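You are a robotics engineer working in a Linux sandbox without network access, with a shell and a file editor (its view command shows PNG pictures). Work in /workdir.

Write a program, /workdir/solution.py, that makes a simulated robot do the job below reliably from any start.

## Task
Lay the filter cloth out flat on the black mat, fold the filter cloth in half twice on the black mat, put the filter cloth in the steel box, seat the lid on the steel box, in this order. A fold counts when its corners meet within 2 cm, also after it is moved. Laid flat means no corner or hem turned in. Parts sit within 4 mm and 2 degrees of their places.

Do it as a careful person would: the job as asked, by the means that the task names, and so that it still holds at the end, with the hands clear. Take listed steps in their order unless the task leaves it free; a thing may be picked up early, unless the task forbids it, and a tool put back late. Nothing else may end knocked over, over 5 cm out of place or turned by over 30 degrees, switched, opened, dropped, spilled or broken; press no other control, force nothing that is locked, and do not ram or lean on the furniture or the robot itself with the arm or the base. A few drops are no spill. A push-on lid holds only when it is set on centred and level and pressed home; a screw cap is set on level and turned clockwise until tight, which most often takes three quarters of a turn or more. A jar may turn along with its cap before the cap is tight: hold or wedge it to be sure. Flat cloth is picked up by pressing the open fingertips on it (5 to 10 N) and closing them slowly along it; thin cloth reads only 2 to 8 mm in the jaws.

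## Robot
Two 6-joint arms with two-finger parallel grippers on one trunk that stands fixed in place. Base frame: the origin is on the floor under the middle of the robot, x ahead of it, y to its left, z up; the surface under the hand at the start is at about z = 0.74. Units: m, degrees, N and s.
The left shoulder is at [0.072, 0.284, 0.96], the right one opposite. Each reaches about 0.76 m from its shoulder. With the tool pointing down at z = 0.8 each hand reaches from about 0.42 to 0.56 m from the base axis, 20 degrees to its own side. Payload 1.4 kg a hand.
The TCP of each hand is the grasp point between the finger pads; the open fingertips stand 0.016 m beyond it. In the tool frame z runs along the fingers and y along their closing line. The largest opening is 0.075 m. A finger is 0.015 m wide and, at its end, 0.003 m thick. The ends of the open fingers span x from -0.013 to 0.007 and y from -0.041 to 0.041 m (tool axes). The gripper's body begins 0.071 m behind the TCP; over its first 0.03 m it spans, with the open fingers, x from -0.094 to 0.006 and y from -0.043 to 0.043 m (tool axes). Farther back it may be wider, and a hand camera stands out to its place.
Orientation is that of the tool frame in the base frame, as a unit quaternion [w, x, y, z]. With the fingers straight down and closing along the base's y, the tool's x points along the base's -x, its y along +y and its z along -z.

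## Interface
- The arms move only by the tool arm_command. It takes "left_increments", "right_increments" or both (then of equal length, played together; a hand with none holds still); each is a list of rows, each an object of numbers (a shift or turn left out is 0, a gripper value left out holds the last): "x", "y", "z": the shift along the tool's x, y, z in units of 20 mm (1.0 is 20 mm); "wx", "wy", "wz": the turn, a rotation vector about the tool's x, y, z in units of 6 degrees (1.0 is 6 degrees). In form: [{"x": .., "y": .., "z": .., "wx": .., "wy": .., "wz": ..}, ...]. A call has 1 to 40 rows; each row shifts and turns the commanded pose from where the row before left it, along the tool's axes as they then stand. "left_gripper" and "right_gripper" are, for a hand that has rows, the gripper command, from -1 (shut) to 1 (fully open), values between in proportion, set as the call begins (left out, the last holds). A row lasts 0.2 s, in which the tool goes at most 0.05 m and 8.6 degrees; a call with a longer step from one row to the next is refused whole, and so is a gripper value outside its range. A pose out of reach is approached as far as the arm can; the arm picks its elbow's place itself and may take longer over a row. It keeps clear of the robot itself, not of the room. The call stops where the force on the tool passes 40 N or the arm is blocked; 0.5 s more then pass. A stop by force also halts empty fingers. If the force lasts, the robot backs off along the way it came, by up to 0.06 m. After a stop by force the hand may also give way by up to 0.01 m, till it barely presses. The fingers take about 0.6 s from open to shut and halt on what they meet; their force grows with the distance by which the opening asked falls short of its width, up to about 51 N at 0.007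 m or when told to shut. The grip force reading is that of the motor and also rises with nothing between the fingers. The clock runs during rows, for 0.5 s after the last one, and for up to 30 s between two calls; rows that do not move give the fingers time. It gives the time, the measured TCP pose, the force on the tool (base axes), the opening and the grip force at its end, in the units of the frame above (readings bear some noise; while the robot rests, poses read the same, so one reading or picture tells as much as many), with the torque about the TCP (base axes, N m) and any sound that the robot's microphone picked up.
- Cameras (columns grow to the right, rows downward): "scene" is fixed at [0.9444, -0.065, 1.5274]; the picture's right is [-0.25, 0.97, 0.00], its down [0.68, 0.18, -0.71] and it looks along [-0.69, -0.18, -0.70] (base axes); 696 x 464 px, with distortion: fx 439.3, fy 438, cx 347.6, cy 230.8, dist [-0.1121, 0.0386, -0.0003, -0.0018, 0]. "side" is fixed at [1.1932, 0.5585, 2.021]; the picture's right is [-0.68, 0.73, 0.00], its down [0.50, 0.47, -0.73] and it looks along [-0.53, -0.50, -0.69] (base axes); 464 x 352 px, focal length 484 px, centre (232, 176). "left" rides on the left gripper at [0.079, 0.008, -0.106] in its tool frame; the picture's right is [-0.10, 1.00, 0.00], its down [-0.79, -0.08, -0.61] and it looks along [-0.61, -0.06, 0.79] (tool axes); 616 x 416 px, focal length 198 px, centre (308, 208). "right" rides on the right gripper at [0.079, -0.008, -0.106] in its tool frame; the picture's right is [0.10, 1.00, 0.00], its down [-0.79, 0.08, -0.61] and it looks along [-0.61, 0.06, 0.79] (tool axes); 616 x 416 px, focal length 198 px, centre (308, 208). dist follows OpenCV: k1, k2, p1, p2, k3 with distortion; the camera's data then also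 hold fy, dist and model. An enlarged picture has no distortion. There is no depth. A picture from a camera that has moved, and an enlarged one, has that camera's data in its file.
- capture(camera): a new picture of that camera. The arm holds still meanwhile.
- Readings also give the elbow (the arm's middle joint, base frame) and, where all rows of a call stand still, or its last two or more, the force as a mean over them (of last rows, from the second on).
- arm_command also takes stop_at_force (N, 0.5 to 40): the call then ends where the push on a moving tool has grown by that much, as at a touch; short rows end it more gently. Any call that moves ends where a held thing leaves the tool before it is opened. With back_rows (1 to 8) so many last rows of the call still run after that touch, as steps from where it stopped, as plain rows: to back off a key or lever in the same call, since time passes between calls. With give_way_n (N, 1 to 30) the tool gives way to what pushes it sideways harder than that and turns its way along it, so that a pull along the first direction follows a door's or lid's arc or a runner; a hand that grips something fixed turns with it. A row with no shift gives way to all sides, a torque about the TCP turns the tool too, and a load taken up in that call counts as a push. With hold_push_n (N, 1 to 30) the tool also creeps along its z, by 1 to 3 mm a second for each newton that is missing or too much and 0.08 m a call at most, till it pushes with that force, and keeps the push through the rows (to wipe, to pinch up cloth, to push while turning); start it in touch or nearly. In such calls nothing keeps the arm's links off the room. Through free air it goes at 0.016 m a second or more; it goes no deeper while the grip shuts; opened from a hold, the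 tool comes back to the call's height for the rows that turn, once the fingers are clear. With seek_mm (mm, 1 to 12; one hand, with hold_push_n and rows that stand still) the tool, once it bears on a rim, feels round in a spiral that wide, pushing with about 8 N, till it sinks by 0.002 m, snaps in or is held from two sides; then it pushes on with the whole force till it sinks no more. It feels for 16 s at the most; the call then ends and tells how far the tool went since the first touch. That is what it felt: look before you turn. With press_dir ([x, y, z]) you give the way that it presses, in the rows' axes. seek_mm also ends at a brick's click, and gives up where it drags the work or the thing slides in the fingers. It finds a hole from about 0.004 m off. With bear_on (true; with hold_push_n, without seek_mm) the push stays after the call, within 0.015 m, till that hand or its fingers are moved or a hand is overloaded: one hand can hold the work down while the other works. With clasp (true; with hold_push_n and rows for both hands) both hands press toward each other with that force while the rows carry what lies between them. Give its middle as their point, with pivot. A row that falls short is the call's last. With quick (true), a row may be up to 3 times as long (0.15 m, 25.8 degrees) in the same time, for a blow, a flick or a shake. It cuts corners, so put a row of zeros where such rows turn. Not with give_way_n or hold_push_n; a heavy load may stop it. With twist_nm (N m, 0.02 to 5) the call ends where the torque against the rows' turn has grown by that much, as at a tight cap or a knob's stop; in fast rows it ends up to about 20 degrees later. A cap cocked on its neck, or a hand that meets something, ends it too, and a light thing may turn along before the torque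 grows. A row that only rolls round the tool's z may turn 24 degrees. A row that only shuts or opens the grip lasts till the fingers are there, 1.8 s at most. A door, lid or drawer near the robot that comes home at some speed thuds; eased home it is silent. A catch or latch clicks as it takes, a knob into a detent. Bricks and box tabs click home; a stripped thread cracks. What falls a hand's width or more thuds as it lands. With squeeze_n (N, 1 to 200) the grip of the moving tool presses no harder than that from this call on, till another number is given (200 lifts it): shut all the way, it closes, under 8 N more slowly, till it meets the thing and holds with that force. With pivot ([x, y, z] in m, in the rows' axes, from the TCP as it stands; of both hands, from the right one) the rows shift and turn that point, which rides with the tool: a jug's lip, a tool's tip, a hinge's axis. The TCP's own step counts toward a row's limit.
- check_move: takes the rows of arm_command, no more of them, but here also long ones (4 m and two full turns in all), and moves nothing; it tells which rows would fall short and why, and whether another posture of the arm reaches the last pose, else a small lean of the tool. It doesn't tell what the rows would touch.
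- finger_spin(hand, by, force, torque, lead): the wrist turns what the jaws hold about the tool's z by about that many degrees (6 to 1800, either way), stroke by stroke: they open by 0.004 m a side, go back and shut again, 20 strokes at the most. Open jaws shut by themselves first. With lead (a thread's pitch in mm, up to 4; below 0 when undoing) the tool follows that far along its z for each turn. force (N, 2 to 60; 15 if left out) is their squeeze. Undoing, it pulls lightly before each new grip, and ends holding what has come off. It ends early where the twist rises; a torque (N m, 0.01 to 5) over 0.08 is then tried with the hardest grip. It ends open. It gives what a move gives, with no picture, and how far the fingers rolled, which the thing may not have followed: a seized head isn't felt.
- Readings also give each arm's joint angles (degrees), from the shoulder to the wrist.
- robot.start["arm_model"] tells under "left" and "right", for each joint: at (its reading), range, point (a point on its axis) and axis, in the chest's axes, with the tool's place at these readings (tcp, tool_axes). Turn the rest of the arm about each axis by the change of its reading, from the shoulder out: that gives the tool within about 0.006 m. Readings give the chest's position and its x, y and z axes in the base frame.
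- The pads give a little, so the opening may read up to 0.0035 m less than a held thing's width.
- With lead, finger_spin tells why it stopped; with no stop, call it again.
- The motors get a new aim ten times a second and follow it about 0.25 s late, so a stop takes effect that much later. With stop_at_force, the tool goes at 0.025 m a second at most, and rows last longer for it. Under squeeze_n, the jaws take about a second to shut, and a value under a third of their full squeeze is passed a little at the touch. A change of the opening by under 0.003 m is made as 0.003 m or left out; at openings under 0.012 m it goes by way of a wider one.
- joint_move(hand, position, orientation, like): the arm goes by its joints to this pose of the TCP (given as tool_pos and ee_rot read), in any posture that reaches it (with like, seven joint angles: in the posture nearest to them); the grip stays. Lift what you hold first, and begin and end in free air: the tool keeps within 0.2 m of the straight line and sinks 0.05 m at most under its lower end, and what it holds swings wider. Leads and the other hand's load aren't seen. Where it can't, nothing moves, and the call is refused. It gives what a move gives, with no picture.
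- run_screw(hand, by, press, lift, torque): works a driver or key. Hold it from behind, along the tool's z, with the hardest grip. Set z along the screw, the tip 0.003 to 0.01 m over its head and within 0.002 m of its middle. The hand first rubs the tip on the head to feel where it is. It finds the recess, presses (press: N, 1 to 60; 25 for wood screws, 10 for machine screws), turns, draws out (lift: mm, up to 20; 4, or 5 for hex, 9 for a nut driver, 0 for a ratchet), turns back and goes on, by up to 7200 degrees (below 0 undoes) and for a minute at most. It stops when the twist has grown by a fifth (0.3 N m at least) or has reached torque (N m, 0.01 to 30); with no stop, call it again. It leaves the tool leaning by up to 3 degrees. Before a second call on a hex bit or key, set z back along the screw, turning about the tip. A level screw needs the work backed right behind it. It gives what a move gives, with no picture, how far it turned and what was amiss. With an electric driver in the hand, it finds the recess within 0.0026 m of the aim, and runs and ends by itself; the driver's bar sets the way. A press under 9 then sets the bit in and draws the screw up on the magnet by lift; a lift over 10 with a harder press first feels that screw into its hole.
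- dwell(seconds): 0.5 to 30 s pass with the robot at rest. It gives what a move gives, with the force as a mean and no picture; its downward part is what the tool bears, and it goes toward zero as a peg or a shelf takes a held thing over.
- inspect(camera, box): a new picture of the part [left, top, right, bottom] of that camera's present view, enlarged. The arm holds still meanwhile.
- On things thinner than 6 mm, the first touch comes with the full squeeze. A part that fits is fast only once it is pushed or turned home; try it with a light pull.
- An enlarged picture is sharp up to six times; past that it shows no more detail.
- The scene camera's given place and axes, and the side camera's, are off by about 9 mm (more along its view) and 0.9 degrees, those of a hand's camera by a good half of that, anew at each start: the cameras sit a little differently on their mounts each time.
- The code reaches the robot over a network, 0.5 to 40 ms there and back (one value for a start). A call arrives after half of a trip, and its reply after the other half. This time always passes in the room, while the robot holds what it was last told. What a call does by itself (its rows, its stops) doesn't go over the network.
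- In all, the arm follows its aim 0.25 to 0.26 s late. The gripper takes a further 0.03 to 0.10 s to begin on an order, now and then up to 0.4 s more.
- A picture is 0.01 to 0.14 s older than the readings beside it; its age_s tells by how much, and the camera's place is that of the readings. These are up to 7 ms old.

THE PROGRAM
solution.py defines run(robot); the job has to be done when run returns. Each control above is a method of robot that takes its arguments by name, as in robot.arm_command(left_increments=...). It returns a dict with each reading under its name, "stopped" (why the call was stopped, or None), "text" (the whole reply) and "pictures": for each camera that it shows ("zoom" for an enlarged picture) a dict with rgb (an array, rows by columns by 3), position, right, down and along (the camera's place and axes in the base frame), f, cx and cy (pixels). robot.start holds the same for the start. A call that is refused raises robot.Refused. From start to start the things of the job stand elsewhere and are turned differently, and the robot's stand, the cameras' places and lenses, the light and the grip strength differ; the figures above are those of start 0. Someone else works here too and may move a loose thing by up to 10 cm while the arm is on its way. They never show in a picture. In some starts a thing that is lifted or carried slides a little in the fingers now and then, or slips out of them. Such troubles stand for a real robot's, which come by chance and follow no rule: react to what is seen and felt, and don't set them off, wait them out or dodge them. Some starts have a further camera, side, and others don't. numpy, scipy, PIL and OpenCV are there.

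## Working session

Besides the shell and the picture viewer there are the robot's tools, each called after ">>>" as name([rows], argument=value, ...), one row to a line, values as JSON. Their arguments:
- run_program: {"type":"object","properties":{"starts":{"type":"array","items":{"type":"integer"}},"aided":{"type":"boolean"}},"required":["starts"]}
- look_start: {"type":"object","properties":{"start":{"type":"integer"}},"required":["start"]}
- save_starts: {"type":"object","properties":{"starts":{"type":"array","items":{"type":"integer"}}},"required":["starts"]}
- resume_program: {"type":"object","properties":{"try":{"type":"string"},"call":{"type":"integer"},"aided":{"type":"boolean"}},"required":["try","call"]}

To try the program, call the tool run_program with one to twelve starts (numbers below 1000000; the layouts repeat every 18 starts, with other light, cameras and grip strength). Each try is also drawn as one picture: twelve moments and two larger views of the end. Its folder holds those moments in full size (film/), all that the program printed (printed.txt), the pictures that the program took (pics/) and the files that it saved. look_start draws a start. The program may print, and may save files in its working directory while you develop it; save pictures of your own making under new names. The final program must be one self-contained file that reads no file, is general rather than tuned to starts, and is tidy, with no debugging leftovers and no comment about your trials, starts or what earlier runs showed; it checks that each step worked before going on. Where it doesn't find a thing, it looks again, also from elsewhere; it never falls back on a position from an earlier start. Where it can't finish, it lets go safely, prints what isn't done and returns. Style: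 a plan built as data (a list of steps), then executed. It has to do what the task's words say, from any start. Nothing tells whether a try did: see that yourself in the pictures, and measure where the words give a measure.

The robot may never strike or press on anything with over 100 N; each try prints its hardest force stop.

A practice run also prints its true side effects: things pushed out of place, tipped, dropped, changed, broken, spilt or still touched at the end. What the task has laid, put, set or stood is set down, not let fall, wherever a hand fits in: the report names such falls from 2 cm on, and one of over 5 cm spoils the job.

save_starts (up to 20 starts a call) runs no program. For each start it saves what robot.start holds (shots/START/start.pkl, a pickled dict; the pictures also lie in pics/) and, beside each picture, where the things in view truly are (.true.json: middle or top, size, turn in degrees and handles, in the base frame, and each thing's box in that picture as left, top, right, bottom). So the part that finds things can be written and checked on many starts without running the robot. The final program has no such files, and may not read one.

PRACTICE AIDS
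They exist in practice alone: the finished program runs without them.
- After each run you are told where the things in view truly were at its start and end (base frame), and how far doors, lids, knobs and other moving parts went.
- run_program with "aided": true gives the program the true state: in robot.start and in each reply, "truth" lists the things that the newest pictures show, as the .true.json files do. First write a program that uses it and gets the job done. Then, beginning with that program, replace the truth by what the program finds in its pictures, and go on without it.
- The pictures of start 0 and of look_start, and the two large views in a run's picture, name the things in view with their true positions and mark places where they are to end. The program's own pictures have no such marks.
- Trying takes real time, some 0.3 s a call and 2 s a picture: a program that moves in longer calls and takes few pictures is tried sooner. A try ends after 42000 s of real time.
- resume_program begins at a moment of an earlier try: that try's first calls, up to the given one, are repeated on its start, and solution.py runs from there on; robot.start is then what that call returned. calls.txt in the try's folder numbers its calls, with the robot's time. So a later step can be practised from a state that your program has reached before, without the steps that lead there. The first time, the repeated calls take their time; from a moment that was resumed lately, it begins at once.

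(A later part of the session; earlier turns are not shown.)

```bash
cd /workdir && cat src/d_motion* && cat dev/x37.py && cat dev/build.py
```

```text
# ---------------------------------------------------------------- motion

JOINT_SIGNS = {'left': np.array([-1, 1, 1, 1, 1, 1]), 'right': np.array([1, 1, 1, 1, -1, -1])}
JOINT_STIFFNESS = np.array([80., 80, 80, 10, 10, 10])
JOINT_EASE = np.array([1, 1, 1, 0.5, 0.3, 0.3])
OPEN = 0.075
ROW_TIME = 0.2
GRIPPER_BALLS = np.array([[-0.044, 0, -0.12, 0.04], [-0.066, 0, -0.085, 0.045], [-0.022, 0, -0.085, 0.045],
                          [0.04, 0, -0.105, 0.014], [0.085, 0, -0.112, 0.021], [-0.02, 0, -0.045, 0.032],
                          [-0.008, 0, -0.015, 0.02], [-0.003, 0, 0.005, 0.012]])
PLATE = np.array([[-0.09, -0.432, 0.795], [0.161, 0.432, 0.858]])
PLATE_MARGINS = np.array([0.017, 0.015, 0.017, 0.017, 0.034, 0.035, 0.015, 0.016, 0.038, 0.038, 0.048])
ARM_GAP = 0.02
ELBOW_SPARE = rad(37)


def grip_axes(facing, tilt=0.0, tilt_heading=None):
    """Tool axes with the camera looking along facing, and the fingers tilted toward tilt_heading."""
    toward = facing if tilt_heading is None else tilt_heading
    return turn(-tilt * np.r_[left_of(direction(toward)), 0]) @ about_z(facing) @ FINGERS_DOWN


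def gap_between(balls, others):
    return (norm(balls[:, None, :3] - others[:, :3], axis=2) - balls[:, 3:] - others[:, 3]).min()


def tip_jacobian(q):
    def tip(angles):
        tcp, axes = chain(angles)[3:]
        return tcp + axes @ TCP_TO_TIP
    return np.array([(tip(q + 1e-4 * e) - tip(q)) / 1e-4 for e in np.eye(6)]).T


class Hand:
    """One arm, addressed by the true pose of the point between its fingertips."""

    def __init__(self, name, survey, start, obstacles):
        self.name, self.survey, self.obstacles = name, survey, obstacles
        self.read(start)
        self.aim = self.q.copy()
        self.goal = self.q.copy()
        self.load, self.support, self.burden = np.zeros(6), np.zeros(6), 0.0
        self.opening, self.astray = OPEN, False

    def read(self, reply):
        angles = np.array(reply[self.name + '_joint angles'])[[0, 1, 3, 4, 5, 6]]
        self.q = rad(angles - [0, 0, 0, 0, 90, 0]) * JOINT_SIGNS[self.name]
        self.width = reply[self.name + '_grip_width']
        self.force = self.survey.stand()[1] @ reply[self.name + '_wrist_force']

    @property
    def foot(self):
        return self.survey.foot_pose(self.name)[0]

    def pose(self, q=None):
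        tcp, axes = self.survey.tool_pose(self.name, self.q if q is None else q)
        return tcp + axes @ TCP_TO_TIP, axes

    @property
    def tip(self):
        return self.pose()[0]

    def joints(self, tip, axes):
        return self.survey.joints_for(self.name, tip - axes @ TCP_TO_TIP, axes)

    def crowding(self, q):
        """How far each part of the hand intrudes on the room kept round the robot, the table and the things on it."""
        balls = self.balls(q)[-11:]
        shift, swing = self.survey.stand()
        centres = (balls[:, :3] - shift) @ swing
        gaps = [norm(centres - np.clip(centres, *PLATE), axis=1) - balls[:, 3] - PLATE_MARGINS,
                norm(balls[3:, :2] - self.foot[:2], axis=1) - balls[3:, 3] - 0.07,
                balls[:-3, 2] - balls[:-3, 3] - MAT_Z - 0.015]
        gaps += [thing.gaps(balls[:-2]) - 0.013 for thing in self.obstacles.values()]
        return np.maximum(-np.concatenate(gaps), 0)

    def can_take(self, q, intrusion=0.0):
        return joint_room(q) > rad(2) and self.crowding(q).max() <= intrusion

    def reach(self, tip, axes, guess=None, hinge=None):
        """Joint angles that put the fingertips there, the axes turned as little as need be, and that about the hinge."""
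        def misfit(q):
            place, actual = self.pose(q)
            error = turn_vector(actual @ axes.T)
            error = error if hinge is None else error - 0.7 * (error @ hinge) * hinge
            return np.r_[(place - tip) / 0.0005, error / rad(10), self.crowding(q) / 0.001]

        low, high = JOINT_LOW + rad(2), JOINT_HIGH - rad(2)
        low[2] = np.interp(tip[2] - MAT_Z, [0.035, 0.08], [low[2], ELBOW_SPARE + rad(2)])
        q = self.joints(tip, axes)
        guess = q if guess is None else guess
        if self.can_take(q) and q[2] > low[2] and abs(q[5] - guess[5]) < np.pi:
            return q
        return least_squares(misfit, np.clip(guess, low + 0.01, high - 0.01), bounds=(low, high), ftol=1e-3,
                             max_nfev=60).x

    def shifted(self, q, tip):
        """Joint angles near these that bring the fingertips to this place nearby."""
        for _ in range(3):
            slopes = self.survey.foot_pose(self.name)[1] @ tip_jacobian(q) * JOINT_EASE
            step = slopes.T @ np.linalg.solve(slopes @ slopes.T + 1e-4 * np.eye(3), tip - self.pose(q)[0])
            q = np.clip(q + JOINT_EASE * step, JOINT_LOW - rad(2), JOINT_HIGH + rad(2))
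        return q

    def outward(self, xy):
        return heading(np.asarray(xy)[:2] - self.foot[:2])

    def balls(self, q=None):
        """Balls (x, y, z, radius) that cover the arm; the last eight are the hand."""
        q = (self.q if q is None else q) + self.survey.x[self.survey.part[self.name]][:6]
        elbow, joint, wrist, tcp, axes = chain(q)
        motor = wrist + 0.055 * np.cross(about_z(q[0])[:, 1], unit(joint - wrist))
        centres = np.vstack([np.linspace(0 * elbow, elbow, 6), np.linspace(elbow, joint, 6), wrist, motor,
                             tcp + GRIPPER_BALLS[:, :3] @ axes.T])
        foot, lean = self.survey.foot_pose(self.name)
        return np.c_[foot + centres @ lean.T, np.r_[np.full(14, 0.042), GRIPPER_BALLS[:, 3]]]

    def fingers(self, q, opening):
        """Balls that cover the fingers at this opening."""
        tip, axes = self.pose(q)
        return np.array([np.r_[tip + axes @ [x, side * (opening / 2 + y), z], radius] for side in (1, -1)
                         for x, y, z, radius in ((0, 0, -0.006, 0.008), (-0.004, 0.002, -0.024, 0.012),
                                                 (-0.01, 0.004, -0.045, 0.018))])

    def bearing(self, force, q=None):
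        """The joint offsets with which the fingertips exert this force."""
        return tip_jacobian(self.q if q is None else q).T @ (self.survey.stand()[1].T @ force) / JOINT_STIFFNESS

    def aims_along(self, path, load):
        """Joint aims that make the sticking joints follow the path, bear the hand's burden and end with this load."""
        usual = stiction(self.q)
        lead = np.clip(self.aim - self.q - self.load - self.support, -1.8 * usual, 1.8 * usual)
        ways = first_ways = np.sign(lead)
        surplus = np.maximum(np.abs(lead) - usual, -rad(0.15)) * (np.abs(lead) > 0.6 * usual) * (not self.load.any())
        driven, last, aims = np.zeros(6, bool), self.q, []
        for k, q in enumerate(path):
            moves, presses = np.abs(q - last) > rad(0.1), np.abs(load) > 0.5 * usual
            ways = np.where(presses, np.sign(load), np.where(moves, np.sign(q - last), ways))
            driven, last = driven | moves | presses, np.where(moves, q, last)
            kept = (ways == first_ways) * (np.abs(q - self.q) < rad(15)) * ~presses
            lead = lead + driven * np.clip(ways * (stiction(q) + kept * surplus) - lead, -rad(1.6), rad(1.6))
            share = min((k + 1) / max(len(path) - 1, 1), 1)
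            self.support = self.bearing(self.burden * UP, q) if self.burden else np.zeros(6)
            aims.append(q + lead + self.support + self.load + share * (load - self.load))
        return aims


def row_between(before, after):
    """The row that leads from one set of joint angles to another."""
    (tcp, axes), (next_tcp, next_axes) = chain(before)[3:], chain(after)[3:]
    numbers = np.r_[axes.T @ (next_tcp - tcp) / 0.02, turn_vector(axes.T @ next_axes) / rad(6)]
    return dict(zip(('x', 'y', 'z', 'wx', 'wy', 'wz'), numbers.tolist()))


def row_length(before, after):
    """That row's share of the longest step allowed."""
    numbers = list(row_between(before, after).values())
    return max(norm(numbers[:3]) * 0.02 / 0.049, norm(numbers[3:]) * 6 / 8.4)


def short_steps(before, after):
    """The way between two sets of joint angles for each hand, cut into steps that a row can make."""
    parts = int(np.ceil(max(row_length(a, b) for a, b in zip(before, after))))
    if parts <= 1:
        return [after]
    stops = np.linspace(before, after, parts + 1)
    return [step for a, b in zip(stops, stops[1:]) for step in short_steps(a, b)]


def paced(path):
    """The path (steps by hands by joints), slowed where it is fast and eased in and out."""
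    briskest = np.interp(path[1:, :, 2:3], rad([40, 70]), rad([6, 13]))  # a stretched arm shakes
    lengths = np.maximum([max(map(row_length, before, after)) for before, after in zip(path, path[1:])],
                         (np.abs(np.diff(path, axis=0)) / briskest).max((1, 2)))
    gone = np.cumsum(lengths) - lengths / 2
    allowed = np.minimum(np.sqrt(0.04 + np.minimum(0.5 * gone, 0.22 * (lengths.sum() - gone))), 0.86)
    times = np.r_[0, np.cumsum(np.maximum(lengths / allowed, 1))]
    return interp1d(times, path, axis=0)(np.linspace(0, times[-1], int(np.ceil(times[-1] - 0.01)) + 1))


class Rig:
    """Both arms and all cameras."""

    def __init__(self, robot, survey):
        self.robot, self.survey, self.obstacles, self.time = robot, survey, {}, 0.0
        self.left, self.right = self.hands = [Hand(name, survey, robot.start, self.obstacles) for name in HANDS]

    def other(self, hand):
        return self.right if hand is self.left else self.left

    def hidden(self, view):
        """Where the robot may stand between the camera and the table."""
        mask = np.uint8(~view.clear_of_gripper())
        shift, swing = self.survey.stand()
        plate = np.array([[x, y, z] for x in np.linspace(*PLATE[:, 0], 3) for y in np.linspace(*PLATE[:, 1], 9)
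                          for z in PLATE[:, 2]]) @ swing.T + shift
        plate = plate[(plate - view.place) @ view.axes[:, 2] > 0.05]
        if len(plate):
            cv2.fillConvexPoly(mask, cv2.convexHull(np.int32(view.project(plate))), 1)
        for hand in self.hands:
            for ball in hand.balls()[:0 if hand.name == view.camera else None]:
                depth = (ball[:3] - view.place) @ view.axes[:, 2]
                if depth > 0.1:
                    radius = (ball[3] + 0.022) * view.focal[0] * norm(ball[:3] - view.place) / depth ** 2
                    cv2.circle(mask, tuple(int(n) for n in view.project(ball[:3])), int(radius), 1, -1)
        return mask > 0

    def read(self, reply):
        for hand in self.hands:
            hand.read(reply)
        self.time = reply['time_s']
        return reply

    def anchor(self, hand):
        """Make the pose where the hand is its commanded pose, which is unknown after a row fell short."""
        q = hand.q.copy()
        tcp, axes = chain(q)[3:]
        angles = np.degrees(q * JOINT_SIGNS[hand.name]) + [0, 0, 0, 0, 90, 0]
        with suppress(self.robot.Refused):
            self.read(self.robot.joint_move(hand=hand.name, position=(self.survey.foot[hand.name] + tcp).tolist(),
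                                            orientation=np.roll(Rotation.from_matrix(axes).as_quat(), 1).tolist(),
                                            like=np.insert(angles, 2, 0).tolist()))
            hand.aim, hand.astray = q, False
        note('anchor', hand.name, not hand.astray)

    def command(self, steps, **arguments):
        """One call that leads the hands' aims through these steps; its reply, and the number of rows that ran."""
        for hand, aims in steps.items():
            arguments[hand.name + '_increments'] = [row_between(a, b) for a, b in zip([hand.aim] + aims, aims)]
        reply = self.read(self.robot.arm_command(**arguments))
        short = dict(re.findall(r'(\w+) hand out of reach.*?row (\d+)', reply['text'])) if len(steps) == 2 else {}
        count = min([len(aims)] + [int(row) for row in short.values()])
        for hand, aims in steps.items():
            hand.aim, hand.astray = aims[count - 1], hand.astray or hand.name in short
            if reply['stopped']:
                hand.aim, hand.goal, hand.astray = hand.q.copy(), hand.q.copy(), False
                hand.load, hand.support = np.zeros(6), np.zeros(6)
            adrift = hand.opening > 0 and np.abs(hand.aim - hand.q - hand.load).max() > rad(4)
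            if (hand.astray or adrift) and hand.tip[2] > MAT_Z + 0.025:
                self.anchor(hand)
        return reply, count

    def set_jaws(self, openings):
        for hand, opening in openings.items():
            hand.opening = opening
        return {hand.name + '_gripper': float(2 * opening / OPEN - 1) for hand, opening in openings.items()}

    def play(self, paths, openings=None, loads=None, **options):
        """Run joint paths of equal length; False if the robot stopped short of their end."""
        hands, aims = list(paths), []
        path = paced(np.stack([[hand.q] + list(paths[hand]) for hand in hands], 1))
        for k, hand in enumerate(hands):
            load = (loads or {}).get(hand, np.zeros(6))
            aims.append(hand.aims_along(list(path[1:, k]) + [path[-1, k]], load))
            hand.goal, hand.load = path[-1, k], load
        steps = [np.array([hand.aim for hand in hands])]
        for step in np.stack(aims, 1):
            steps += short_steps(steps[-1], step)
        steps, jaws, setbacks = steps[1:], self.set_jaws(openings or {}), 0
        while steps:
            chunk = (short_steps(np.array([hand.aim for hand in hands]), steps[0]) + steps[1:])
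            reply, count = self.command({hand: [step[k] for step in chunk[:40]] for k, hand in enumerate(hands)},
                                        **jaws, **options)
            setbacks += count < len(chunk[:40])
            stuck_at_rest = re.search(rf'row {count} .*blocked;', reply['stopped'] or '')
            if reply['stopped'] and not stuck_at_rest or 'meet the other arm' in reply['text'] or setbacks > 3:
                return False
            steps, jaws = chunk[count:], {}
        return True

    def skirt(self, before, after, depth=3):
        """The step from one set of joint angles to the next, with more stops where it would cut close by something."""
        middle = {hand: (before[hand] + q) / 2 for hand, q in after.items()}
        cutting = [hand for hand, q in middle.items() if hand.crowding(q).max() > 0.007]
        if not cutting or not depth:
            return [after]
        for hand in cutting:
            place = (hand.pose(before[hand])[0] + hand.pose(after[hand])[0]) / 2
            middle[hand] = hand.reach(place, hand.pose(middle[hand])[1], middle[hand])
        if any(hand.crowding(middle[hand]).max() > 0.007 for hand in cutting):
            return [after]
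        return self.skirt(before, middle, depth - 1) + self.skirt(middle, after, depth - 1)

    def trace(self, routes, speed, rows=1, arcs=False):
        """Joint paths that lead the fingertips in step through lists of joint angles, straight or round the shoulder."""
        steps = [{hand: hand.q for hand in routes}]
        stops = {hand: [(hand.pose(q)[0], q) for q in [hand.q] + route] for hand, route in routes.items()}
        for k in range(len(next(iter(routes.values())))):
            legs = {hand: stop[k] + stop[k + 1] for hand, stop in stops.items()}
            count = max(max(norm(end - tip) / (speed * ROW_TIME), np.abs(end_q - q).max() / rad(12))
                        for tip, q, end, end_q in legs.values())
            for share in np.linspace(0, 1, max(int(np.ceil(count)), rows) + 1)[1:]:
                step = {}
                for hand, (tip, q, end, end_q) in legs.items():
                    place = tip + share * (end - tip)
                    if arcs:
                        radii = norm(np.array([tip, end])[:, :2] - hand.foot[:2], axis=1)
                        place[:2] = hand.foot[:2] + np.interp(share, [0, 1], radii) * direction(hand.outward(place))
                    step[hand] = hand.shifted(q + share * (end_q - q), place)
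                    if share < 1 and hand.crowding(step[hand]).max() > 0.003:
                        step[hand] = hand.reach(place, hand.pose(step[hand])[1], step[hand])
                steps += self.skirt(steps[-1], step)
        return {hand: [step[hand] for step in steps[1:]] for hand in routes}

    def line(self, routes, speed=0.2, rows=1, **extras):
        return self.play(self.trace(routes, speed, rows), **extras)

    def swing(self, goals, **extras):
        """Go to these joint angles by the shortest way."""
        count = int(max(np.abs(q - hand.q).max() / rad(12) for hand, q in goals.items())) + 2
        return self.play({hand: np.linspace(hand.q, q, count)[1:] for hand, q in goals.items()}, **extras)

    def travel(self, goals, **extras):
        """Go through free air to these joint angles, one hand waiting for the other where they would meet."""
        paths = self.trace({hand: [q] for hand, q in goals.items()}, 0.25, arcs=True)
        count = len(next(iter(paths.values())))
        balls = [[hand.balls(q) for q in [hand.q] + paths.get(hand, [hand.q] * count)] for hand in self.hands]

        def steps(wait):
            return np.clip(np.arange(count + abs(wait) + 1)[:, None] - np.maximum([wait, -wait], 0), 0, count)

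        def gap(wait):
            return min(gap_between(balls[0][i], balls[1][j]) for i, j in steps(wait))

        wait = max((0, -count // 2, count // 2, -count, count), key=lambda wait: min(gap(wait), ARM_GAP))
        went = self.play({hand: [([hand.q] + paths[hand])[k] for k in ks[1:]]
                          for hand, ks in zip(self.hands, steps(wait).T) if hand in goals}, **extras)
        return went or all(norm(hand.tip - hand.pose(q)[0]) < 0.035 for hand, q in goals.items())

    def settle(self, hands, within=0.003, tries=2):
        """Nudge the joints until the fingertips rest where they were last sent."""
        for _ in range(tries):
            astray = [hand for hand in hands if norm(hand.tip - hand.pose(hand.goal)[0]) > within]
            if astray:
                self.play({hand: [hand.goal] for hand in astray})

    def grip(self, openings, rows=2, **options):
        """Set the fingers' openings while the arms keep their aim."""
        self.command({hand: [hand.aim] * rows for hand in openings}, **self.set_jaws(openings), **options)

    def rest(self, seconds):
        self.read(self.robot.dwell(seconds=seconds))

    def look(self, camera):
        """A new picture; that of a hand camera is fitted to the mat."""
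        for pause in (0, 1.0):
            if pause:
                self.rest(pause)
            view = self.survey.view(camera, self.robot.capture(camera=camera)['pictures'][camera])
            view.registered = camera not in HANDS or self.survey.register(view)
            if view.registered:
                break
        view.hidden = self.hidden(view)
        return view

    def glance(self, hand):
        """A new picture of a hand's camera, placed by the arm's readings alone."""
        return self.survey.view(hand.name, self.robot.capture(camera=hand.name)['pictures'][hand.name])

    def zoom(self, view, points, margin=0.0):
        """An enlarged picture, from where the view was taken, of the part round these points."""
        spots = np.array([point + margin * np.array([x, y, 0]) for point in points for x in (-1, 1) for y in (-1, 1)])
        pixels, size = view.project(spots), np.array(view.rgb.shape[1::-1])
        span = size * np.clip((np.ptp(pixels, axis=0) / size).max(), 1 / 6, 1)
        corner = np.clip((pixels.min(0) + pixels.max(0) - span) / 2, 0, size - span)
        box = [int(n) for n in np.r_[corner, corner + span]]
        close = self.survey.view(view.camera, self.robot.inspect(camera=view.camera, box=box)['pictures']['zoom'])
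        close.place, close.axes = view.place, view.axes
        close.hidden = self.hidden(close)
        return close

    def fixed_views(self, points, margin=0.0):
        """Enlarged pictures of these points from the cameras that stand in the room."""
        return [self.zoom(self.survey.view(*start), points, margin) for start in self.survey.fixed.items()]

    def close_views(self, hands, points, margin):
        """Enlarged pictures of these points from the cameras in the room and those of these hands."""
        return self.fixed_views(points, margin) + [self.zoom(self.look(hand.name), points, margin) for hand in hands]
def stage_flap(job,corner,ahead,excess=None,line=None,pulls=None,aside=None):
    F=np.array([ahead,job.hem_side*left_of(ahead)]).T; C=corners_now(); P=np.c_[(C[:,:2]-corner)@F,C[:,2]]
    tips=[np.r_[(h.tip[:2]-corner)@F,h.tip[2]-MAT_Z] for h in job.rig.hands[::job.hem_side]]
    if excess is None: job.rig.fixed_views([at(corner+.08*(ahead-job.hem_side*left_of(ahead)))],.15); return note('  snap end FLAP',P,'tips',*tips)
    note('  FLAP',P,'tips',*tips,'excess',np.array([.099 if e is None else e for e in excess[::job.hem_side]]),'line',None if line is None else np.array([(line-corner)@F[:,1]]),'pulls',pulls[::job.hem_side],np.array([aside]))
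def stage_drawn(hand,lid):
    T=true_lid(); note('   DRAWN tip',hand.tip-[0,0,MAT_Z],'F',hand.force.round().tolist(),'lid',dq(T,lid),'q',np.degrees(hand.q).round().tolist())
def stage_left(s,off):
    n=SPY[0].n; C=corners_now(); t=s.hand.tip-[0,0,MAT_Z]; k=np.argsort(norm(C-t,axis=1))[:s.layers]
    missed=bool((C[k][:,2]<.025).any()); note('   LEFT',f'pic{n} share {off:.2f} missed {missed} tool',(C[k]-t)@s.hand.pose()[1],'z',C[k][:,2])
def stage_tip(job,corner,missing):
    n=SPY[0].n; C=corners_now(); k=norm(C[:,:2]-corner.xy,axis=1).argmin(); d=(C[k,:2]-corner.xy)@corner.inward
    note('   TIP',n-3,4,corner.xy,corner.inward,'own',int(k),f'in {d*1e3:.1f} z {C[k,2]*1e3:.1f} blunt {corner.blunt*1e3:.1f}',np.array(missing))
    LAST['C']=C
LAST={}
def stage_limpness(job):
    C=LAST['C']; return .001 if (-C[:,0]+C[:,1]).argmax()%2 else -.001
def stage_drag():
    d=(.008,.014)[int(SPY[0].t*1000)%2]; note('   DRAG',d); return d
def stage_snap(tag,hand):
    snap(SPY[0].rig,tag.replace(' ','_'),hand.tip*[1,1,0]+[0,0,MAT_Z],.2)
def stage_stroke(s):
    SPY[0].rig.glance(s.hand); C=corners_now(); note('  snap prestroke',f'pic{SPY[0].n}',C,'at',s.xy,f'tilt {np.degrees(s.tilt):.0f}')
def stage_tow(part,grip):
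    if part: snap(SPY[0].rig,f'tow{part}',at(grip.hand.tip[:2]+.11*grip.hand.pose()[1][:2,0],.03),.16)
plain_boxed=boxed; SEEN=[0]
def trial_boxed(job):
    ok=plain_boxed(job)
    if ok and not SEEN[0]:
        SEEN[0]=1; job.rig.zoom(job.views[1],[at(job.box.middle)],.11); job.rig.fixed_views([at(job.box.middle)],.11)
    return ok
def experiment(spy,rig,resumed):
    global TIME_LIMIT
    TIME_LIMIT=620; learn_arms(rig)
    job=Job(rig); execute(job,PLAN[:1]); far=norm(job.lid.middle-rig.right.foot[:2]); note('lid r',float(far))
    if far>.6 and job.lid.middle[0]>.185:
        for k in('lid','knob'): rig.obstacles.pop(k)
        draw_nearer(rig,job.lid); job.look(HEAP_FOCUS)
    note('LEFT UNDONE',[s.name for s in execute(job,[s._replace(check=trial_boxed) if s.check is plain_boxed else s for s in PLAN])])

plain_survey=start_survey
def start_survey(robot):
    if int(robot.start['pictures']['scene']['rgb'].sum())%6==0: robot.start['pictures'].pop('side',None); open('notes.txt','a').write('NO SIDE CAMERA\n')
    return plain_survey(robot)
# build.py exp.py [run_dir call]...  -> dev solution ; build.py final -> final solution
import sys,glob,pickle,base64,zlib
src=''.join(open(f).read() for f in sorted(glob.glob('/workdir/src/[a-y]_*.py')))
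if sys.argv[1]=='final':
    out=''.join(l for l in (src+open('/workdir/src/z_run.py').read()).splitlines(True) if not l.lstrip().startswith(('note(','stage(','stage_')))
else:
    res=None
    if len(sys.argv)>2:
        R=[]
        for run,n in zip(sys.argv[2::2],map(int,sys.argv[3::2])):
            D=pickle.load(open(f'/workdir/runs/{run}/log.pkl','rb'))
            st={k:v for k,v in D['start'].items() if k not in('pictures','text')}; T={t['name']:t for t in st.get('truth') or []}
            for e in D['log']:
                if e['n']<=n: st.update({k:v for k,v in e['reply'].items() if k not in('pictures','text')}); T.update({t['name']:t for t in e['reply'].get('truth') or []})
            st['truth']=list(T.values())
            if 'mat' not in st: st['mat']=next((t for t in D['start'].get('truth',[]) if t['name']=='black mat'),None)
            R.append((n,D['states'][n],st))
        res=base64.b64encode(zlib.compress(pickle.dumps(R))).decode()
    out=src+open('/workdir/dev/harness.py').read()+f'RESUME={res!r}\n'+open('/workdir/dev/xl.py').read()+open('/workdir/dev/xc.py').read()+open('/workdir/dev/xs.py').read()+open(sys.argv[1]).read()
compile(out,'s','exec');open('/workdir/solution.py','w').write(out)
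```

```bash
cd /workdir && ls runs | tail -14 && cat dev/load.py && grep -n -E "####|out of reach|quad|TIP|STAGE|area" runs/055*230*/notes.txt | cut -c1-230 | tail -50
```

```text
054_start221
054_start222
055_start223
055_start224
055_start225
055_start226
055_start227
055_start228
055_start229
055_start230
055_start231
055_start232
055_start233
055_start235
import sys,pickle,json,time,glob
for f in sorted(glob.glob('/workdir/src/[a-y]_*.py')): exec(compile(open(f).read(),f,'exec'))
np.set_printoptions(precision=3,suppress=True,linewidth=200)
class Log:
    """views of a logged run"""
    def __init__(s,name):
        s.D=pickle.load(open(f'/workdir/runs/{name}/log.pkl','rb')); s.log=s.D['log']; s.by={e['n']:e for e in s.log}
    def survey(s,n):
        k=min(k for k in s.D['states'] if k>=n); sv=Survey.__new__(Survey); sv.__dict__.update(pickle.loads(s.D['states'][k]['survey'])); sv.fixed={k:{**v,'rgb':np.zeros(v['rgb'],np.uint8)} for k,v in getattr(sv,'fixed',{}).items()}; return sv
    def pics(s): return [(e['n'],e['name'],e['args']['camera']) for e in s.log if e['name'] in('capture','inspect')]
    def view(s,n,register=True):
        e=s.by[n]; cam=e['args']['camera']; p=dict(next(iter(e['reply']['pictures'].values())))
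        p['rgb']=cv2.imdecode(np.frombuffer(p['rgb'],np.uint8),1)[:,:,::-1]
        sv=s.survey(n); v=sv.view(cam,p)
        if cam in HANDS and register:
            if e['name']=='capture': v.registered=sv.register(v)
            else:
                m=max(k for k,nm,c in s.pics() if k<n and nm=='capture' and c==cam); w=s.view(m); v.place,v.axes=w.place,w.axes
        v.hidden=s.rig(n,sv).hidden(v)
        return v
    def rig(s,n,sv=None):
        st=dict(s.D['start'])
        for e in s.log:
            if e['n']<=n: st.update({k:v for k,v in e['reply'].items() if k.startswith(('left_','right_'))})
        r=type('R',(),dict(start=st)); return Rig(r,sv or s.survey(n))
    def looks(s):
        'groups of pictures taken without a move between'
        out=[];cur=[]
        for e in s.log:
            if e['name'] in('capture','inspect'): cur.append(e['n'])
            elif cur: out.append(cur);cur=[]
        return out+([cur] if cur else [])
    def rounds(s):
        return [ns for ns in s.looks() if s.by[ns[0]]['name']=='inspect' and s.by[ns[-1]]['name']=='capture' and len(ns)>=3]
    def corners(s,ns):
        T=next((t for t in map(s.truth,ns) if t),None); return None if T is None else s.to_mat(T['own_corners'])
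    def truth(s,n,name='filter cloth'):
        T=s.by[n]['reply'].get('truth') or []; return next((t for t in T if t['name']==name),None)
    def to_mat(s,p):
        m=s.D['extra']['mat'] if s.D.get('extra') else next(t for t in s.D['start']['truth'] if t['name']=='black mat')
        return (np.array(p,float)-[m['top'][0],m['top'][1],0])@about_z(rad(m['yaw']+90))
def sheet(ims,cols,out='/workdir/dev/t.png',w=None):
    if w: ims=[cv2.resize(i,(w,int(round(w*i.shape[0]/i.shape[1]))),interpolation=cv2.INTER_AREA) for i in ims]
    H=max(i.shape[0] for i in ims); W=max(i.shape[1] for i in ims)
    ims=[np.pad(i,((0,H-i.shape[0]),(0,W-i.shape[1]),(0,0))) for i in ims]
    while len(ims)%cols: ims.append(np.zeros_like(ims[0]))
    cv2.imwrite(out,np.vstack([np.hstack(ims[k:k+cols]) for k in range(0,len(ims),cols)])[:,:,::-1])
def top(v,o=None,C=None,low=(-.26,-.24),high=(.24,.46),cs=True):
    g=TABLE_GRID; im=np.ascontiguousarray(g.draw(v,v.rgb,MAT_Z+.001).astype(np.uint8))
    P=lambda p:tuple(int(round(k)) for k in g.cell(p)[::-1])
    if o is not None and len(o.points):
        cv2.polylines(im,[np.int32(np.round(g.cell(o.points)[:,::-1]))],True,(0,255,0),1)
        for c in (o.corners if cs else []):
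            cv2.line(im,P(c.xy),P(c.xy+.02*c.inward),(0,255,255),1); cv2.putText(im,f'{c.doubt:.0f}',P(c.xy-.015*c.inward),0,.45,(255,255,0) if c.doubt<4 else (0,200,255))
    if C is not None:
        for i,p in enumerate(C): cv2.circle(im,P(p),4,(255,0,0),1)
    a,b=g.cell(low).astype(int),g.cell(high).astype(int)
    return np.ascontiguousarray(im[a[0]:b[0],a[1]:b[1]])
def cached(o):
    out=[]
    for d in pickle.load(open(f"/workdir/dev/fc/{o['run']}_{o['n']}.pkl",'rb')):
        v=View.__new__(View); v.__dict__.update(d); v.rgb=cv2.imdecode(v.rgb,1)[:,:,::-1]
        v.hidden=np.unpackbits(v.hidden)[:v.rgb.shape[0]*v.rgb.shape[1]].reshape(v.rgb.shape[:2])>0
        v.logs=np.log(cv2.GaussianBlur(v.rgb.astype(np.float32),(0,0),0.8)+4); out.append(v)
    return out
134:[387 308s]    TIP 384 4 [164, -160] [-670, 742] own 0 in 1.3 z 1.0 blunt 3.0 [2, 2, 1, 1]
135:[391 308s]    TIP 388 4 [-163, -152] [737, 676] own 3 in 18.3 z 12.0 blunt 14.3 [8, 9, 5]
136:[391 308s] #### fold the cloth in half 5
137:[391 308s] PRINT fold the cloth in half: the line is out of reach
138:[398 313s] == area 0.1044 open 0.990 top 0.754 [[164, -158, 1], [176, 160, 1], [-140, 174, 8], [-149, -140, 12]] D [314, 314, 316, 318, 442, 450]
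139:[398 313s] quad sides [324, 321, 327, 322] bulge [6, 2, 4, 3] blunt [8, 4, 3, 14] angle [93, 90, 90, 86]
140:[402 313s]    TIP 399 4 [-144, 169] [707, -707] own 2 in -0.2 z 8.0 blunt 7.8 [2, 3, 2, 0]
141:[406 313s]    TIP 403 4 [179, 161] [-757, -653] own 1 in 2.9 z 1.0 blunt 3.9 [5, 8, 4, 1]
142:[410 313s]    TIP 407 4 [164, -160] [-671, 741] own 0 in 1.4 z 1.0 blunt 3.2 [3, 2, 1, 1]
143:[414 313s]    TIP 411 4 [-163, -152] [737, 676] own 3 in 18.3 z 12.0 blunt 14.2 [8, 9, 5]
144:[414 313s] #### fold the cloth in half 6
145:[414 313s] PRINT fold the cloth in half: the line is out of reach
146:[421 318s] == area 0.1044 open 0.990 top 0.754 [[164, -158, 1], [176, 160, 1], [-140, 174, 8], [-149, -140, 12]] D [314, 314, 316, 318, 442, 450]
147:[421 318s] quad sides [323, 321, 327, 321] bulge [6, 2, 5, 3] blunt [7, 4, 3, 14] angle [94, 90, 90, 86]
148:[425 318s]    TIP 422 4 [-144, 169] [704, -711] own 2 in -0.5 z 8.0 blunt 7.5 [2, 3, 2, 0]
149:[429 318s]    TIP 426 4 [179, 161] [-757, -653] own 1 in 2.9 z 1.0 blunt 3.9 [5, 7, 4, 1]
150:[433 318s]    TIP 430 4 [164, -160] [-671, 741] own 0 in 1.3 z 1.0 blunt 3.0 [2, 2, 1, 1]
151:[437 318s]    TIP 434 4 [-164, -151] [743, 669] own 3 in 18.4 z 12.0 blunt 14.4 [8, 9, 5]
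152:[437 318s] #### fold the cloth in half 7
153:[437 318s] PRINT fold the cloth in half: the line is out of reach
154:[444 324s] == area 0.1044 open 0.990 top 0.754 [[164, -158, 1], [176, 160, 1], [-140, 174, 8], [-149, -140, 12]] D [314, 314, 316, 318, 442, 450]
155:[444 324s] quad sides [323, 321, 327, 322] bulge [6, 2, 4, 3] blunt [7, 4, 4, 14] angle [94, 90, 90, 87]
156:[448 324s]    TIP 445 4 [-144, 169] [703, -711] own 2 in -0.6 z 8.0 blunt 6.8 [2, 3, 2, 0]
157:[452 324s]    TIP 449 4 [179, 160] [-758, -652] own 1 in 2.7 z 1.0 blunt 3.8 [5, 7, 4, 1]
158:[456 324s]    TIP 453 4 [164, -160] [-671, 742] own 0 in 1.3 z 1.0 blunt 3.6 [2, 3, 1, 1]
159:[460 324s]    TIP 457 4 [-163, -152] [735, 678] own 3 in 18.3 z 12.0 blunt 14.2 [8, 9, 5]
160:[460 324s] #### fold the cloth in half 8
161:[460 324s] PRINT fold the cloth in half: the line is out of reach
162:[467 329s] == area 0.1044 open 0.990 top 0.754 [[164, -158, 1], [176, 160, 1], [-140, 174, 8], [-149, -140, 12]] D [314, 314, 316, 318, 442, 450]
163:[467 329s] quad sides [323, 321, 327, 321] bulge [6, 2, 4, 3] blunt [7, 4, 3, 14] angle [94, 90, 90, 87]
164:[471 329s]    TIP 468 4 [-144, 169] [702, -712] own 2 in -0.6 z 8.0 blunt 6.8 [2, 3, 2, 0]
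165:[475 329s]    TIP 472 4 [179, 160] [-758, -653] own 1 in 2.8 z 1.0 blunt 3.8 [3, 8, 6, 1]
166:[479 329s]    TIP 476 4 [164, -160] [-671, 742] own 0 in 1.4 z 1.0 blunt 3.2 [2, 2, 1, 1]
167:[483 329s]    TIP 480 4 [-163, -151] [740, 673] own 3 in 18.1 z 12.0 blunt 14.0 [8, 9, 5]
168:[483 329s] #### fold the cloth in half 9
169:[483 329s] PRINT fold the cloth in half: the line is out of reach
170:[490 334s] == area 0.1044 open 0.990 top 0.754 [[164, -158, 1], [176, 160, 1], [-140, 174, 8], [-149, -140, 12]] D [314, 314, 316, 318, 442, 450]
171:[490 334s] quad sides [324, 321, 327, 322] bulge [6, 2, 4, 3] blunt [7, 4, 3, 14] angle [93, 90, 90, 86]
172:[494 334s]    TIP 491 4 [-144, 169] [705, -709] own 2 in -0.3 z 8.0 blunt 7.1 [2, 3, 2, 0]
173:[498 334s]    TIP 495 4 [179, 161] [-757, -653] own 1 in 2.9 z 1.0 blunt 3.9 [3, 8, 5, 1]
174:[502 334s]    TIP 499 4 [164, -160] [-673, 739] own 0 in 1.3 z 1.0 blunt 3.1 [3, 2, 1, 1]
175:[506 334s]    TIP 503 4 [-163, -152] [739, 674] own 3 in 18.5 z 12.0 blunt 14.5 [9, 9, 5]
176:[506 334s] #### fold the cloth in half 10
177:[506 334s] PRINT fold the cloth in half: the line is out of reach
178:[513 339s] == area 0.1044 open 0.990 top 0.754 [[164, -158, 1], [176, 160, 1], [-140, 174, 8], [-149, -140, 12]] D [314, 314, 316, 318, 442, 450]
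179:[513 339s] quad sides [324, 321, 327, 322] bulge [6, 2, 4, 3] blunt [7, 4, 3, 14] angle [93, 90, 90, 86]
180:[517 339s]    TIP 514 4 [-144, 169] [707, -707] own 2 in -0.1 z 8.0 blunt 7.3 [2, 3, 2, 0]
181:[521 339s]    TIP 518 4 [179, 160] [-757, -653] own 1 in 2.8 z 1.0 blunt 3.9 [4, 7, 3, 1]
182:[525 339s]    TIP 522 4 [164, -160] [-671, 742] own 0 in 1.4 z 1.0 blunt 3.2 [2, 2, 1, 1]
183:[529 339s]    TIP 526 4 [-163, -152] [738, 674] own 3 in 18.5 z 12.0 blunt 14.4 [8, 9, 5]
```

```bash
cd /workdir && cat src/f_cloth_vision* && cat dev/an162.py
```

```text
# ---------------------------------------------------------------- seeing the cloth

TABLE_GRID = Grid((-0.30, -0.47), (0.37, 0.50), 0.001)
QUADRANTS = ((-1, 1), (1, 1), (1, -1), (-1, -1))


def disc(radius):
    return cv2.getStructuringElement(cv2.MORPH_ELLIPSE, (2 * radius + 1,) * 2)


def largest_patch(mask):
    """The outline of the mask's largest patch as (row, column) cells, and the patch with its holes filled."""
    outlines = cv2.findContours(np.uint8(mask), cv2.RETR_EXTERNAL, cv2.CHAIN_APPROX_NONE)[0]
    filled = np.zeros(mask.shape, np.uint8)
    if not outlines:
        return np.zeros((0, 2)), filled > 0
    outline = max(outlines, key=cv2.contourArea)
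    return outline[:, 0, ::-1], cv2.drawContours(filled, [outline], 0, 1, -1) > 0


def table_pixels(view):
    """Where the view shows the table top or what lies on it."""
    rows, columns = view.rgb.shape[:2]
    pixels = np.stack(np.meshgrid(np.arange(2, columns, 4), np.arange(2, rows, 4)), -1)
    xy = view.on_plane(pixels)[..., :2]
    on_table = (xy @ SIDE_NORMALS[:, :2].T < TABLE_SIDES + [-0.005, 0.03, 0.03, 0]).all(-1)
    return cv2.resize(np.uint8(on_table), (columns, rows), interpolation=cv2.INTER_NEAREST) > 0


def cloth_pixels(view):
    """Where the view shows the cloth: bright, and of a hue that no blend of wood and grey has."""
    logs = np.log(cv2.GaussianBlur(view.rgb.astype(np.float32), (0, 0), 2.0) + 4)
    tint = logs[..., :2] - logs[..., 1:] - view.white
    hue, light = tint[..., 1] - 1.47 * tint[..., 0], view.logs[..., 1]
    usable = table_pixels(view) & (view.rgb[..., 2] < 246)
    plain = usable & (hue < 0.055)
    if plain.sum() > 2000:
        hue = hue - np.median(hue[plain])
    hued = usable & (hue > 0.045) & (tint[..., 1] > 0.08) & ((view.rgb[..., 0] < 248) | (tint[..., 1] < 0.25))
    sure = cv2.erode(np.uint8(hued), disc(4)) > 0
    if sure.sum() < 30:
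        return np.zeros(light.shape, bool)
    level = np.percentile(light[sure], 60)
    dark = plain & (light < level - 0.5) & view.grey() & ~view.hidden
    floor = np.median(light[dark]) + 0.2 if dark.sum() > 2000 else level - 0.7
    core = cv2.morphologyEx(np.uint8(hued & (light > floor)), cv2.MORPH_OPEN, disc(2))
    rim = ((cv2.dilate(core, disc(3)) > 0) & (light > np.maximum(cv2.dilate(light, disc(3)) - 0.42, floor))
           & (view.tint()[..., 0] < 0.14) & (tint[..., 1] > 0.09))
    mask = np.uint8(rim | (cv2.erode(core, disc(3)) > 0))
    return cv2.medianBlur(cv2.morphologyEx(mask, cv2.MORPH_CLOSE, disc(2)), 3) > 0


class Outline:
    """The cloth's outline on the mat's plane, as points a millimetre apart, counter-clockwise."""

    def __init__(self, mask):
        cells, self.mask = largest_patch(mask)
        self.area = self.mask.sum() * TABLE_GRID.step ** 2
        self.points = np.zeros((0, 2))
        if self.area > 5e-4:
            xy = gaussian_filter1d(TABLE_GRID.place(cells), 1.0, axis=0, mode='wrap')
            xy = xy if cv2.contourArea(np.float32(xy), True) > 0 else xy[::-1]
            along = np.r_[0, np.cumsum(norm(np.diff(xy, axis=0), axis=1))]
            self.points = np.stack([np.interp(np.arange(0, along[-1], 0.001), along, c) for c in xy.T], 1)
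            self.middle = TABLE_GRID.place(np.argwhere(self.mask).mean(0))

    def peaks(self, arm, widest):
        """Where the outline, taken at this scale, turns left most sharply."""
        if len(self.points) < 4 * arm:
            return []
        ahead, behind = (unit(np.roll(self.points, -k, 0) - self.points) for k in (arm, -arm))
        angles = np.arctan2((left_of(ahead) * behind).sum(1), (ahead * behind).sum(1)) % (2 * np.pi)
        return np.flatnonzero((angles == minimum_filter1d(angles, arm, mode='wrap')) & (angles < widest))

    def square_corner(self, index):
        """The corner that the sides round this point of the outline would make, were its tip not turned."""
        def fitted(wider, missing):
            rough = Corner(np.roll(self.points, -index, 0), 36 + 2 * wider, 80 + 2 * wider, 1.5 * missing)
            start = self.nearest(self.crossing(rough.xy, rough.inward))
            return Corner(np.roll(self.points, -start, 0), 27 + wider, 70 + wider, missing)

        corner = fitted(0, 0.02)
        if corner.doubt < 6 or len(self.points) < 900:
            return corner
        return min(corner, fitted(22, 0.04), key=lambda corner: corner.doubt)

    @cached_property
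    def corners(self):
        """The pointed places of the outline, and the square corners whose tips stand up or are turned in."""
        pointed = [Corner(np.roll(self.points, -k, 0), 4, 32, 0.001) for k in self.peaks(22, rad(135))]
        cropped = [self.square_corner(k) for k in self.peaks(55, rad(122))]
        corners = []
        for corner in sorted(pointed + [c for c in cropped if c.doubt < 7 and c.blunt > 0.003], key=lambda c: c.doubt):
            if all(norm(corner.xy - other.xy) > 0.03 for other in corners):
                corners.append(corner)
        return corners

    def nearest(self, xy):
        return int(norm(self.points - xy, axis=1).argmin())

    def crossing(self, xy, along):
        """The place nearest to xy where the outline crosses the line through it."""
        aside = np.abs((self.points - xy) @ left_of(along))
        return self.points[(norm(self.points - xy, axis=1) + 10 * aside).argmin()]

    def bulge(self, start, end, skip=0.0):
        """How far the outline strays from the straight line between two of its places, the shorter way round."""
        first, last = sorted((self.nearest(start), self.nearest(end)))
        arc = min(self.points[first:last + 1], np.vstack([self.points[last:], self.points[:first + 1]]), key=len)
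        middle = np.minimum(norm(arc - start, axis=1), norm(arc - end, axis=1)) >= skip
        return np.abs((arc[middle] - start) @ left_of(unit(end - start))).max(initial=0)

    def squared(self, way):
        """The direction of the side that runs most nearly that way, taking the outline for a rectangle."""
        if len(self.points) < 300:
            raise Failed('the cloth is not in view')
        angle = rad(cv2.minAreaRect(np.float32(self.points))[2])
        return direction(heading(way) + wrap(angle - heading(way), np.pi / 2))

    def quad(self, ahead):
        """The outline's corners near-left, far-left, far-right and near-right, taking it for a rectangle."""
        ahead = self.squared(ahead)
        return [self.square_corner((self.points @ (a * ahead + b * left_of(ahead))).argmax()) for a, b in QUADRANTS]


class Corner:
    """A corner of an outline that starts there: where its sides meet, how much of its tip is missing, how sure it is."""

    def __init__(self, points, first, last, missing):
        sides, anchors, wobble = [], [], 0
        for stretch in (points[first:last], points[-first:-last:-1]):
            anchor, way = stretch.mean(0), np.linalg.svd(stretch - stretch.mean(0))[2][0]
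            wobble = max(wobble, np.abs((stretch - anchor) @ left_of(way)).max())
            sides.append(way * np.sign(way @ (stretch[-1] - stretch[0])))
            anchors.append(anchor)
        steps = np.linalg.lstsq(np.transpose([sides[0], -sides[1]]), anchors[1] - anchors[0], rcond=None)[0]
        crossing = anchors[0] + steps[0] * sides[0]
        self.inward = unit(sides[0] + sides[1])
        tip = min(np.vstack([points[:last], points[-last:]]), key=lambda xy: xy @ self.inward)
        self.blunt = max((tip - crossing) @ self.inward, 0)
        self.xy = tip if self.blunt == 0 else crossing if self.blunt < missing + 0.003 else points[0]
        self.handle = self.xy + max((points[0] - self.xy) @ self.inward - 0.012, 0) * self.inward
        self.angle = np.arccos(np.clip(sides[0] @ sides[1], -1, 1))
        self.doubt = (((self.angle - np.pi / 2) / rad(12)) ** 2 + (max(self.blunt - missing, 0) / 0.0015) ** 2
                      + (wobble / 0.0015) ** 2 + missing / 0.01)


def cloth_outline(views):
    """The outline of what some view shows as cloth and no view shows as bare."""
    cloth, bare = False, False
    for view in views:
        pixels, light = cloth_pixels(view), view.logs[..., 1]
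        pale = ~pixels & ~view.wood() & (light > (np.median(light[pixels]) - 0.3 if pixels.any() else np.inf))
        unknown = view.hidden | (cv2.dilate(cv2.erode(np.uint8(pale), disc(2)), disc(4)) > 0)
        shown = cv2.morphologyEx(np.uint8(TABLE_GRID.draw(view, pixels, MAT_Z + 0.001) > 0.5), cv2.MORPH_CLOSE, disc(9))
        filled, known = largest_patch(shown)[1], TABLE_GRID.draw(view, ~unknown, MAT_Z + 0.001) > 0.9
        cloth, bare = cloth | filled, bare | known & ~filled & (shown == 0)
    return Outline(cv2.morphologyEx(np.uint8(cloth & ~bare), cv2.MORPH_OPEN, disc(1)))


def twill(view, outline, ahead):
    """Which way the ribs of the open cloth's weave slant: above zero where it is limp from near right to far left."""
    ahead, steps = outline.squared(ahead), np.arange(-0.125, 0.125, 0.001)
    spots = outline.middle + steps[:, None, None] * ahead + steps[:, None] * left_of(ahead)
    light = view.sample(view.logs.mean(2), view.project(np.dstack([spots, np.full(spots.shape[:2], MAT_Z + 0.002)])))
    light = light - cv2.GaussianBlur(light, (0, 0), 6)

    def ribs(angle):
        waves = [cv2.getGaborKernel((49, 49), 8, angle, 10, 1, phase, cv2.CV_32F) for phase in (0, np.pi / 2)]
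        return np.median(np.hypot(*[cv2.filter2D(light, -1, wave) for wave in waves]))

    return np.log(ribs(np.pi / 4) / ribs(-np.pi / 4))


def printed_line(views, xy, along, stretch, height, reach):
    """The point abreast of xy on the line that is printed along this stretch from it; None if none shows."""
    across = np.arange(-reach - 0.006, reach + 0.006, 0.0005)
    spots = xy + np.linspace(*stretch, 17)[:, None, None] * along + across[:, None] * left_of(along)
    offsets = []
    for view in views:
        pixels = view.project(np.dstack([spots, np.full(spots.shape[:2], MAT_Z + height)]))
        if view.inside(pixels).all() and not view.sample(np.uint8(view.hidden), pixels).any():
            blue = gaussian_filter1d(view.sample(view.logs[..., 2] - view.logs[..., 0], pixels).mean(0), 2)
            dip = np.minimum(blue[:-24], blue[24:]) - blue[12:-12]
            offsets += [across[12 + dip.argmax()]] if dip.max() > 0.012 else []
    return xy + np.median(offsets) * left_of(along) if offsets else None
# tow change in true packet axes
exec(open('/workdir/dev/load.py').read())
sys.path.insert(0,'/workdir/dev'); from an120 import folds,spread
from multiprocessing import Pool
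def one(r):
    L=Log(r['run']); out=dict(r)
    for key in('F2','BOX'):
        n=int(r[key+'n'].split()[0]); T=next(t for m in range(n,0,-1) if m in L.by for t in [L.truth(m,'filter cloth')] if t)
        B=next(t for m in range(n,0,-1) if m in L.by for t in [L.truth(m,'steel box')] if t)
        out[key+'mid']=L.to_mat(T['centre'])*1e3; out[key+'box']=L.to_mat(B['centre'])*1e3; out[key+'open']=T['lies_open']
    return out
R=[r for r in folds(['053','054','055']) if 'BOX' in r and 'F2' in r]
with Pool(8) as p: R=p.map(one,R)
pickle.dump(R,open('/workdir/dev/tow.pkl','wb'))
for r in sorted(R,key=lambda r:r['hem']):
    P={}
    for key in('F2','BOX'):
        C=r[key]; d=C[:,:2].mean(0)-r[key+'mid'][:2]; a=heading(-d)+r['hem']*np.pi/4
        F=np.array([direction(a),r['hem']*left_of(direction(a))]).T; P[key]=(C[:,:2]-C[0,:2])@F; r[key+'a']=np.degrees(wrap(a)); r[key+'d']=norm(d)
    D=P['BOX']-P['F2']; I=lambda x:np.array(x).round().astype(int).tolist()
    print(r['run'][:3],r['run'][-3:],f"{r['hem']:+d} xy %.0f>%.0f"%(spread(r['F2'])[0],spread(r['BOX'])[0]),f"a {r['F2a']:.0f}>{r['BOXa']:.0f} d {r['F2d']:.0f}>{r['BOXd']:.0f}",'F2',I(P['F2'][1:]),'chg',I(D[1:]),'z',I(r['BOX'][:,2]),'mid-box',I((r['BOXmid']-r['BOXbox'])[:2]),'from',I((r['F2mid'])[:2]),'boxmoved',I((r['BOXbox']-r['F2box'])[:2]))
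```

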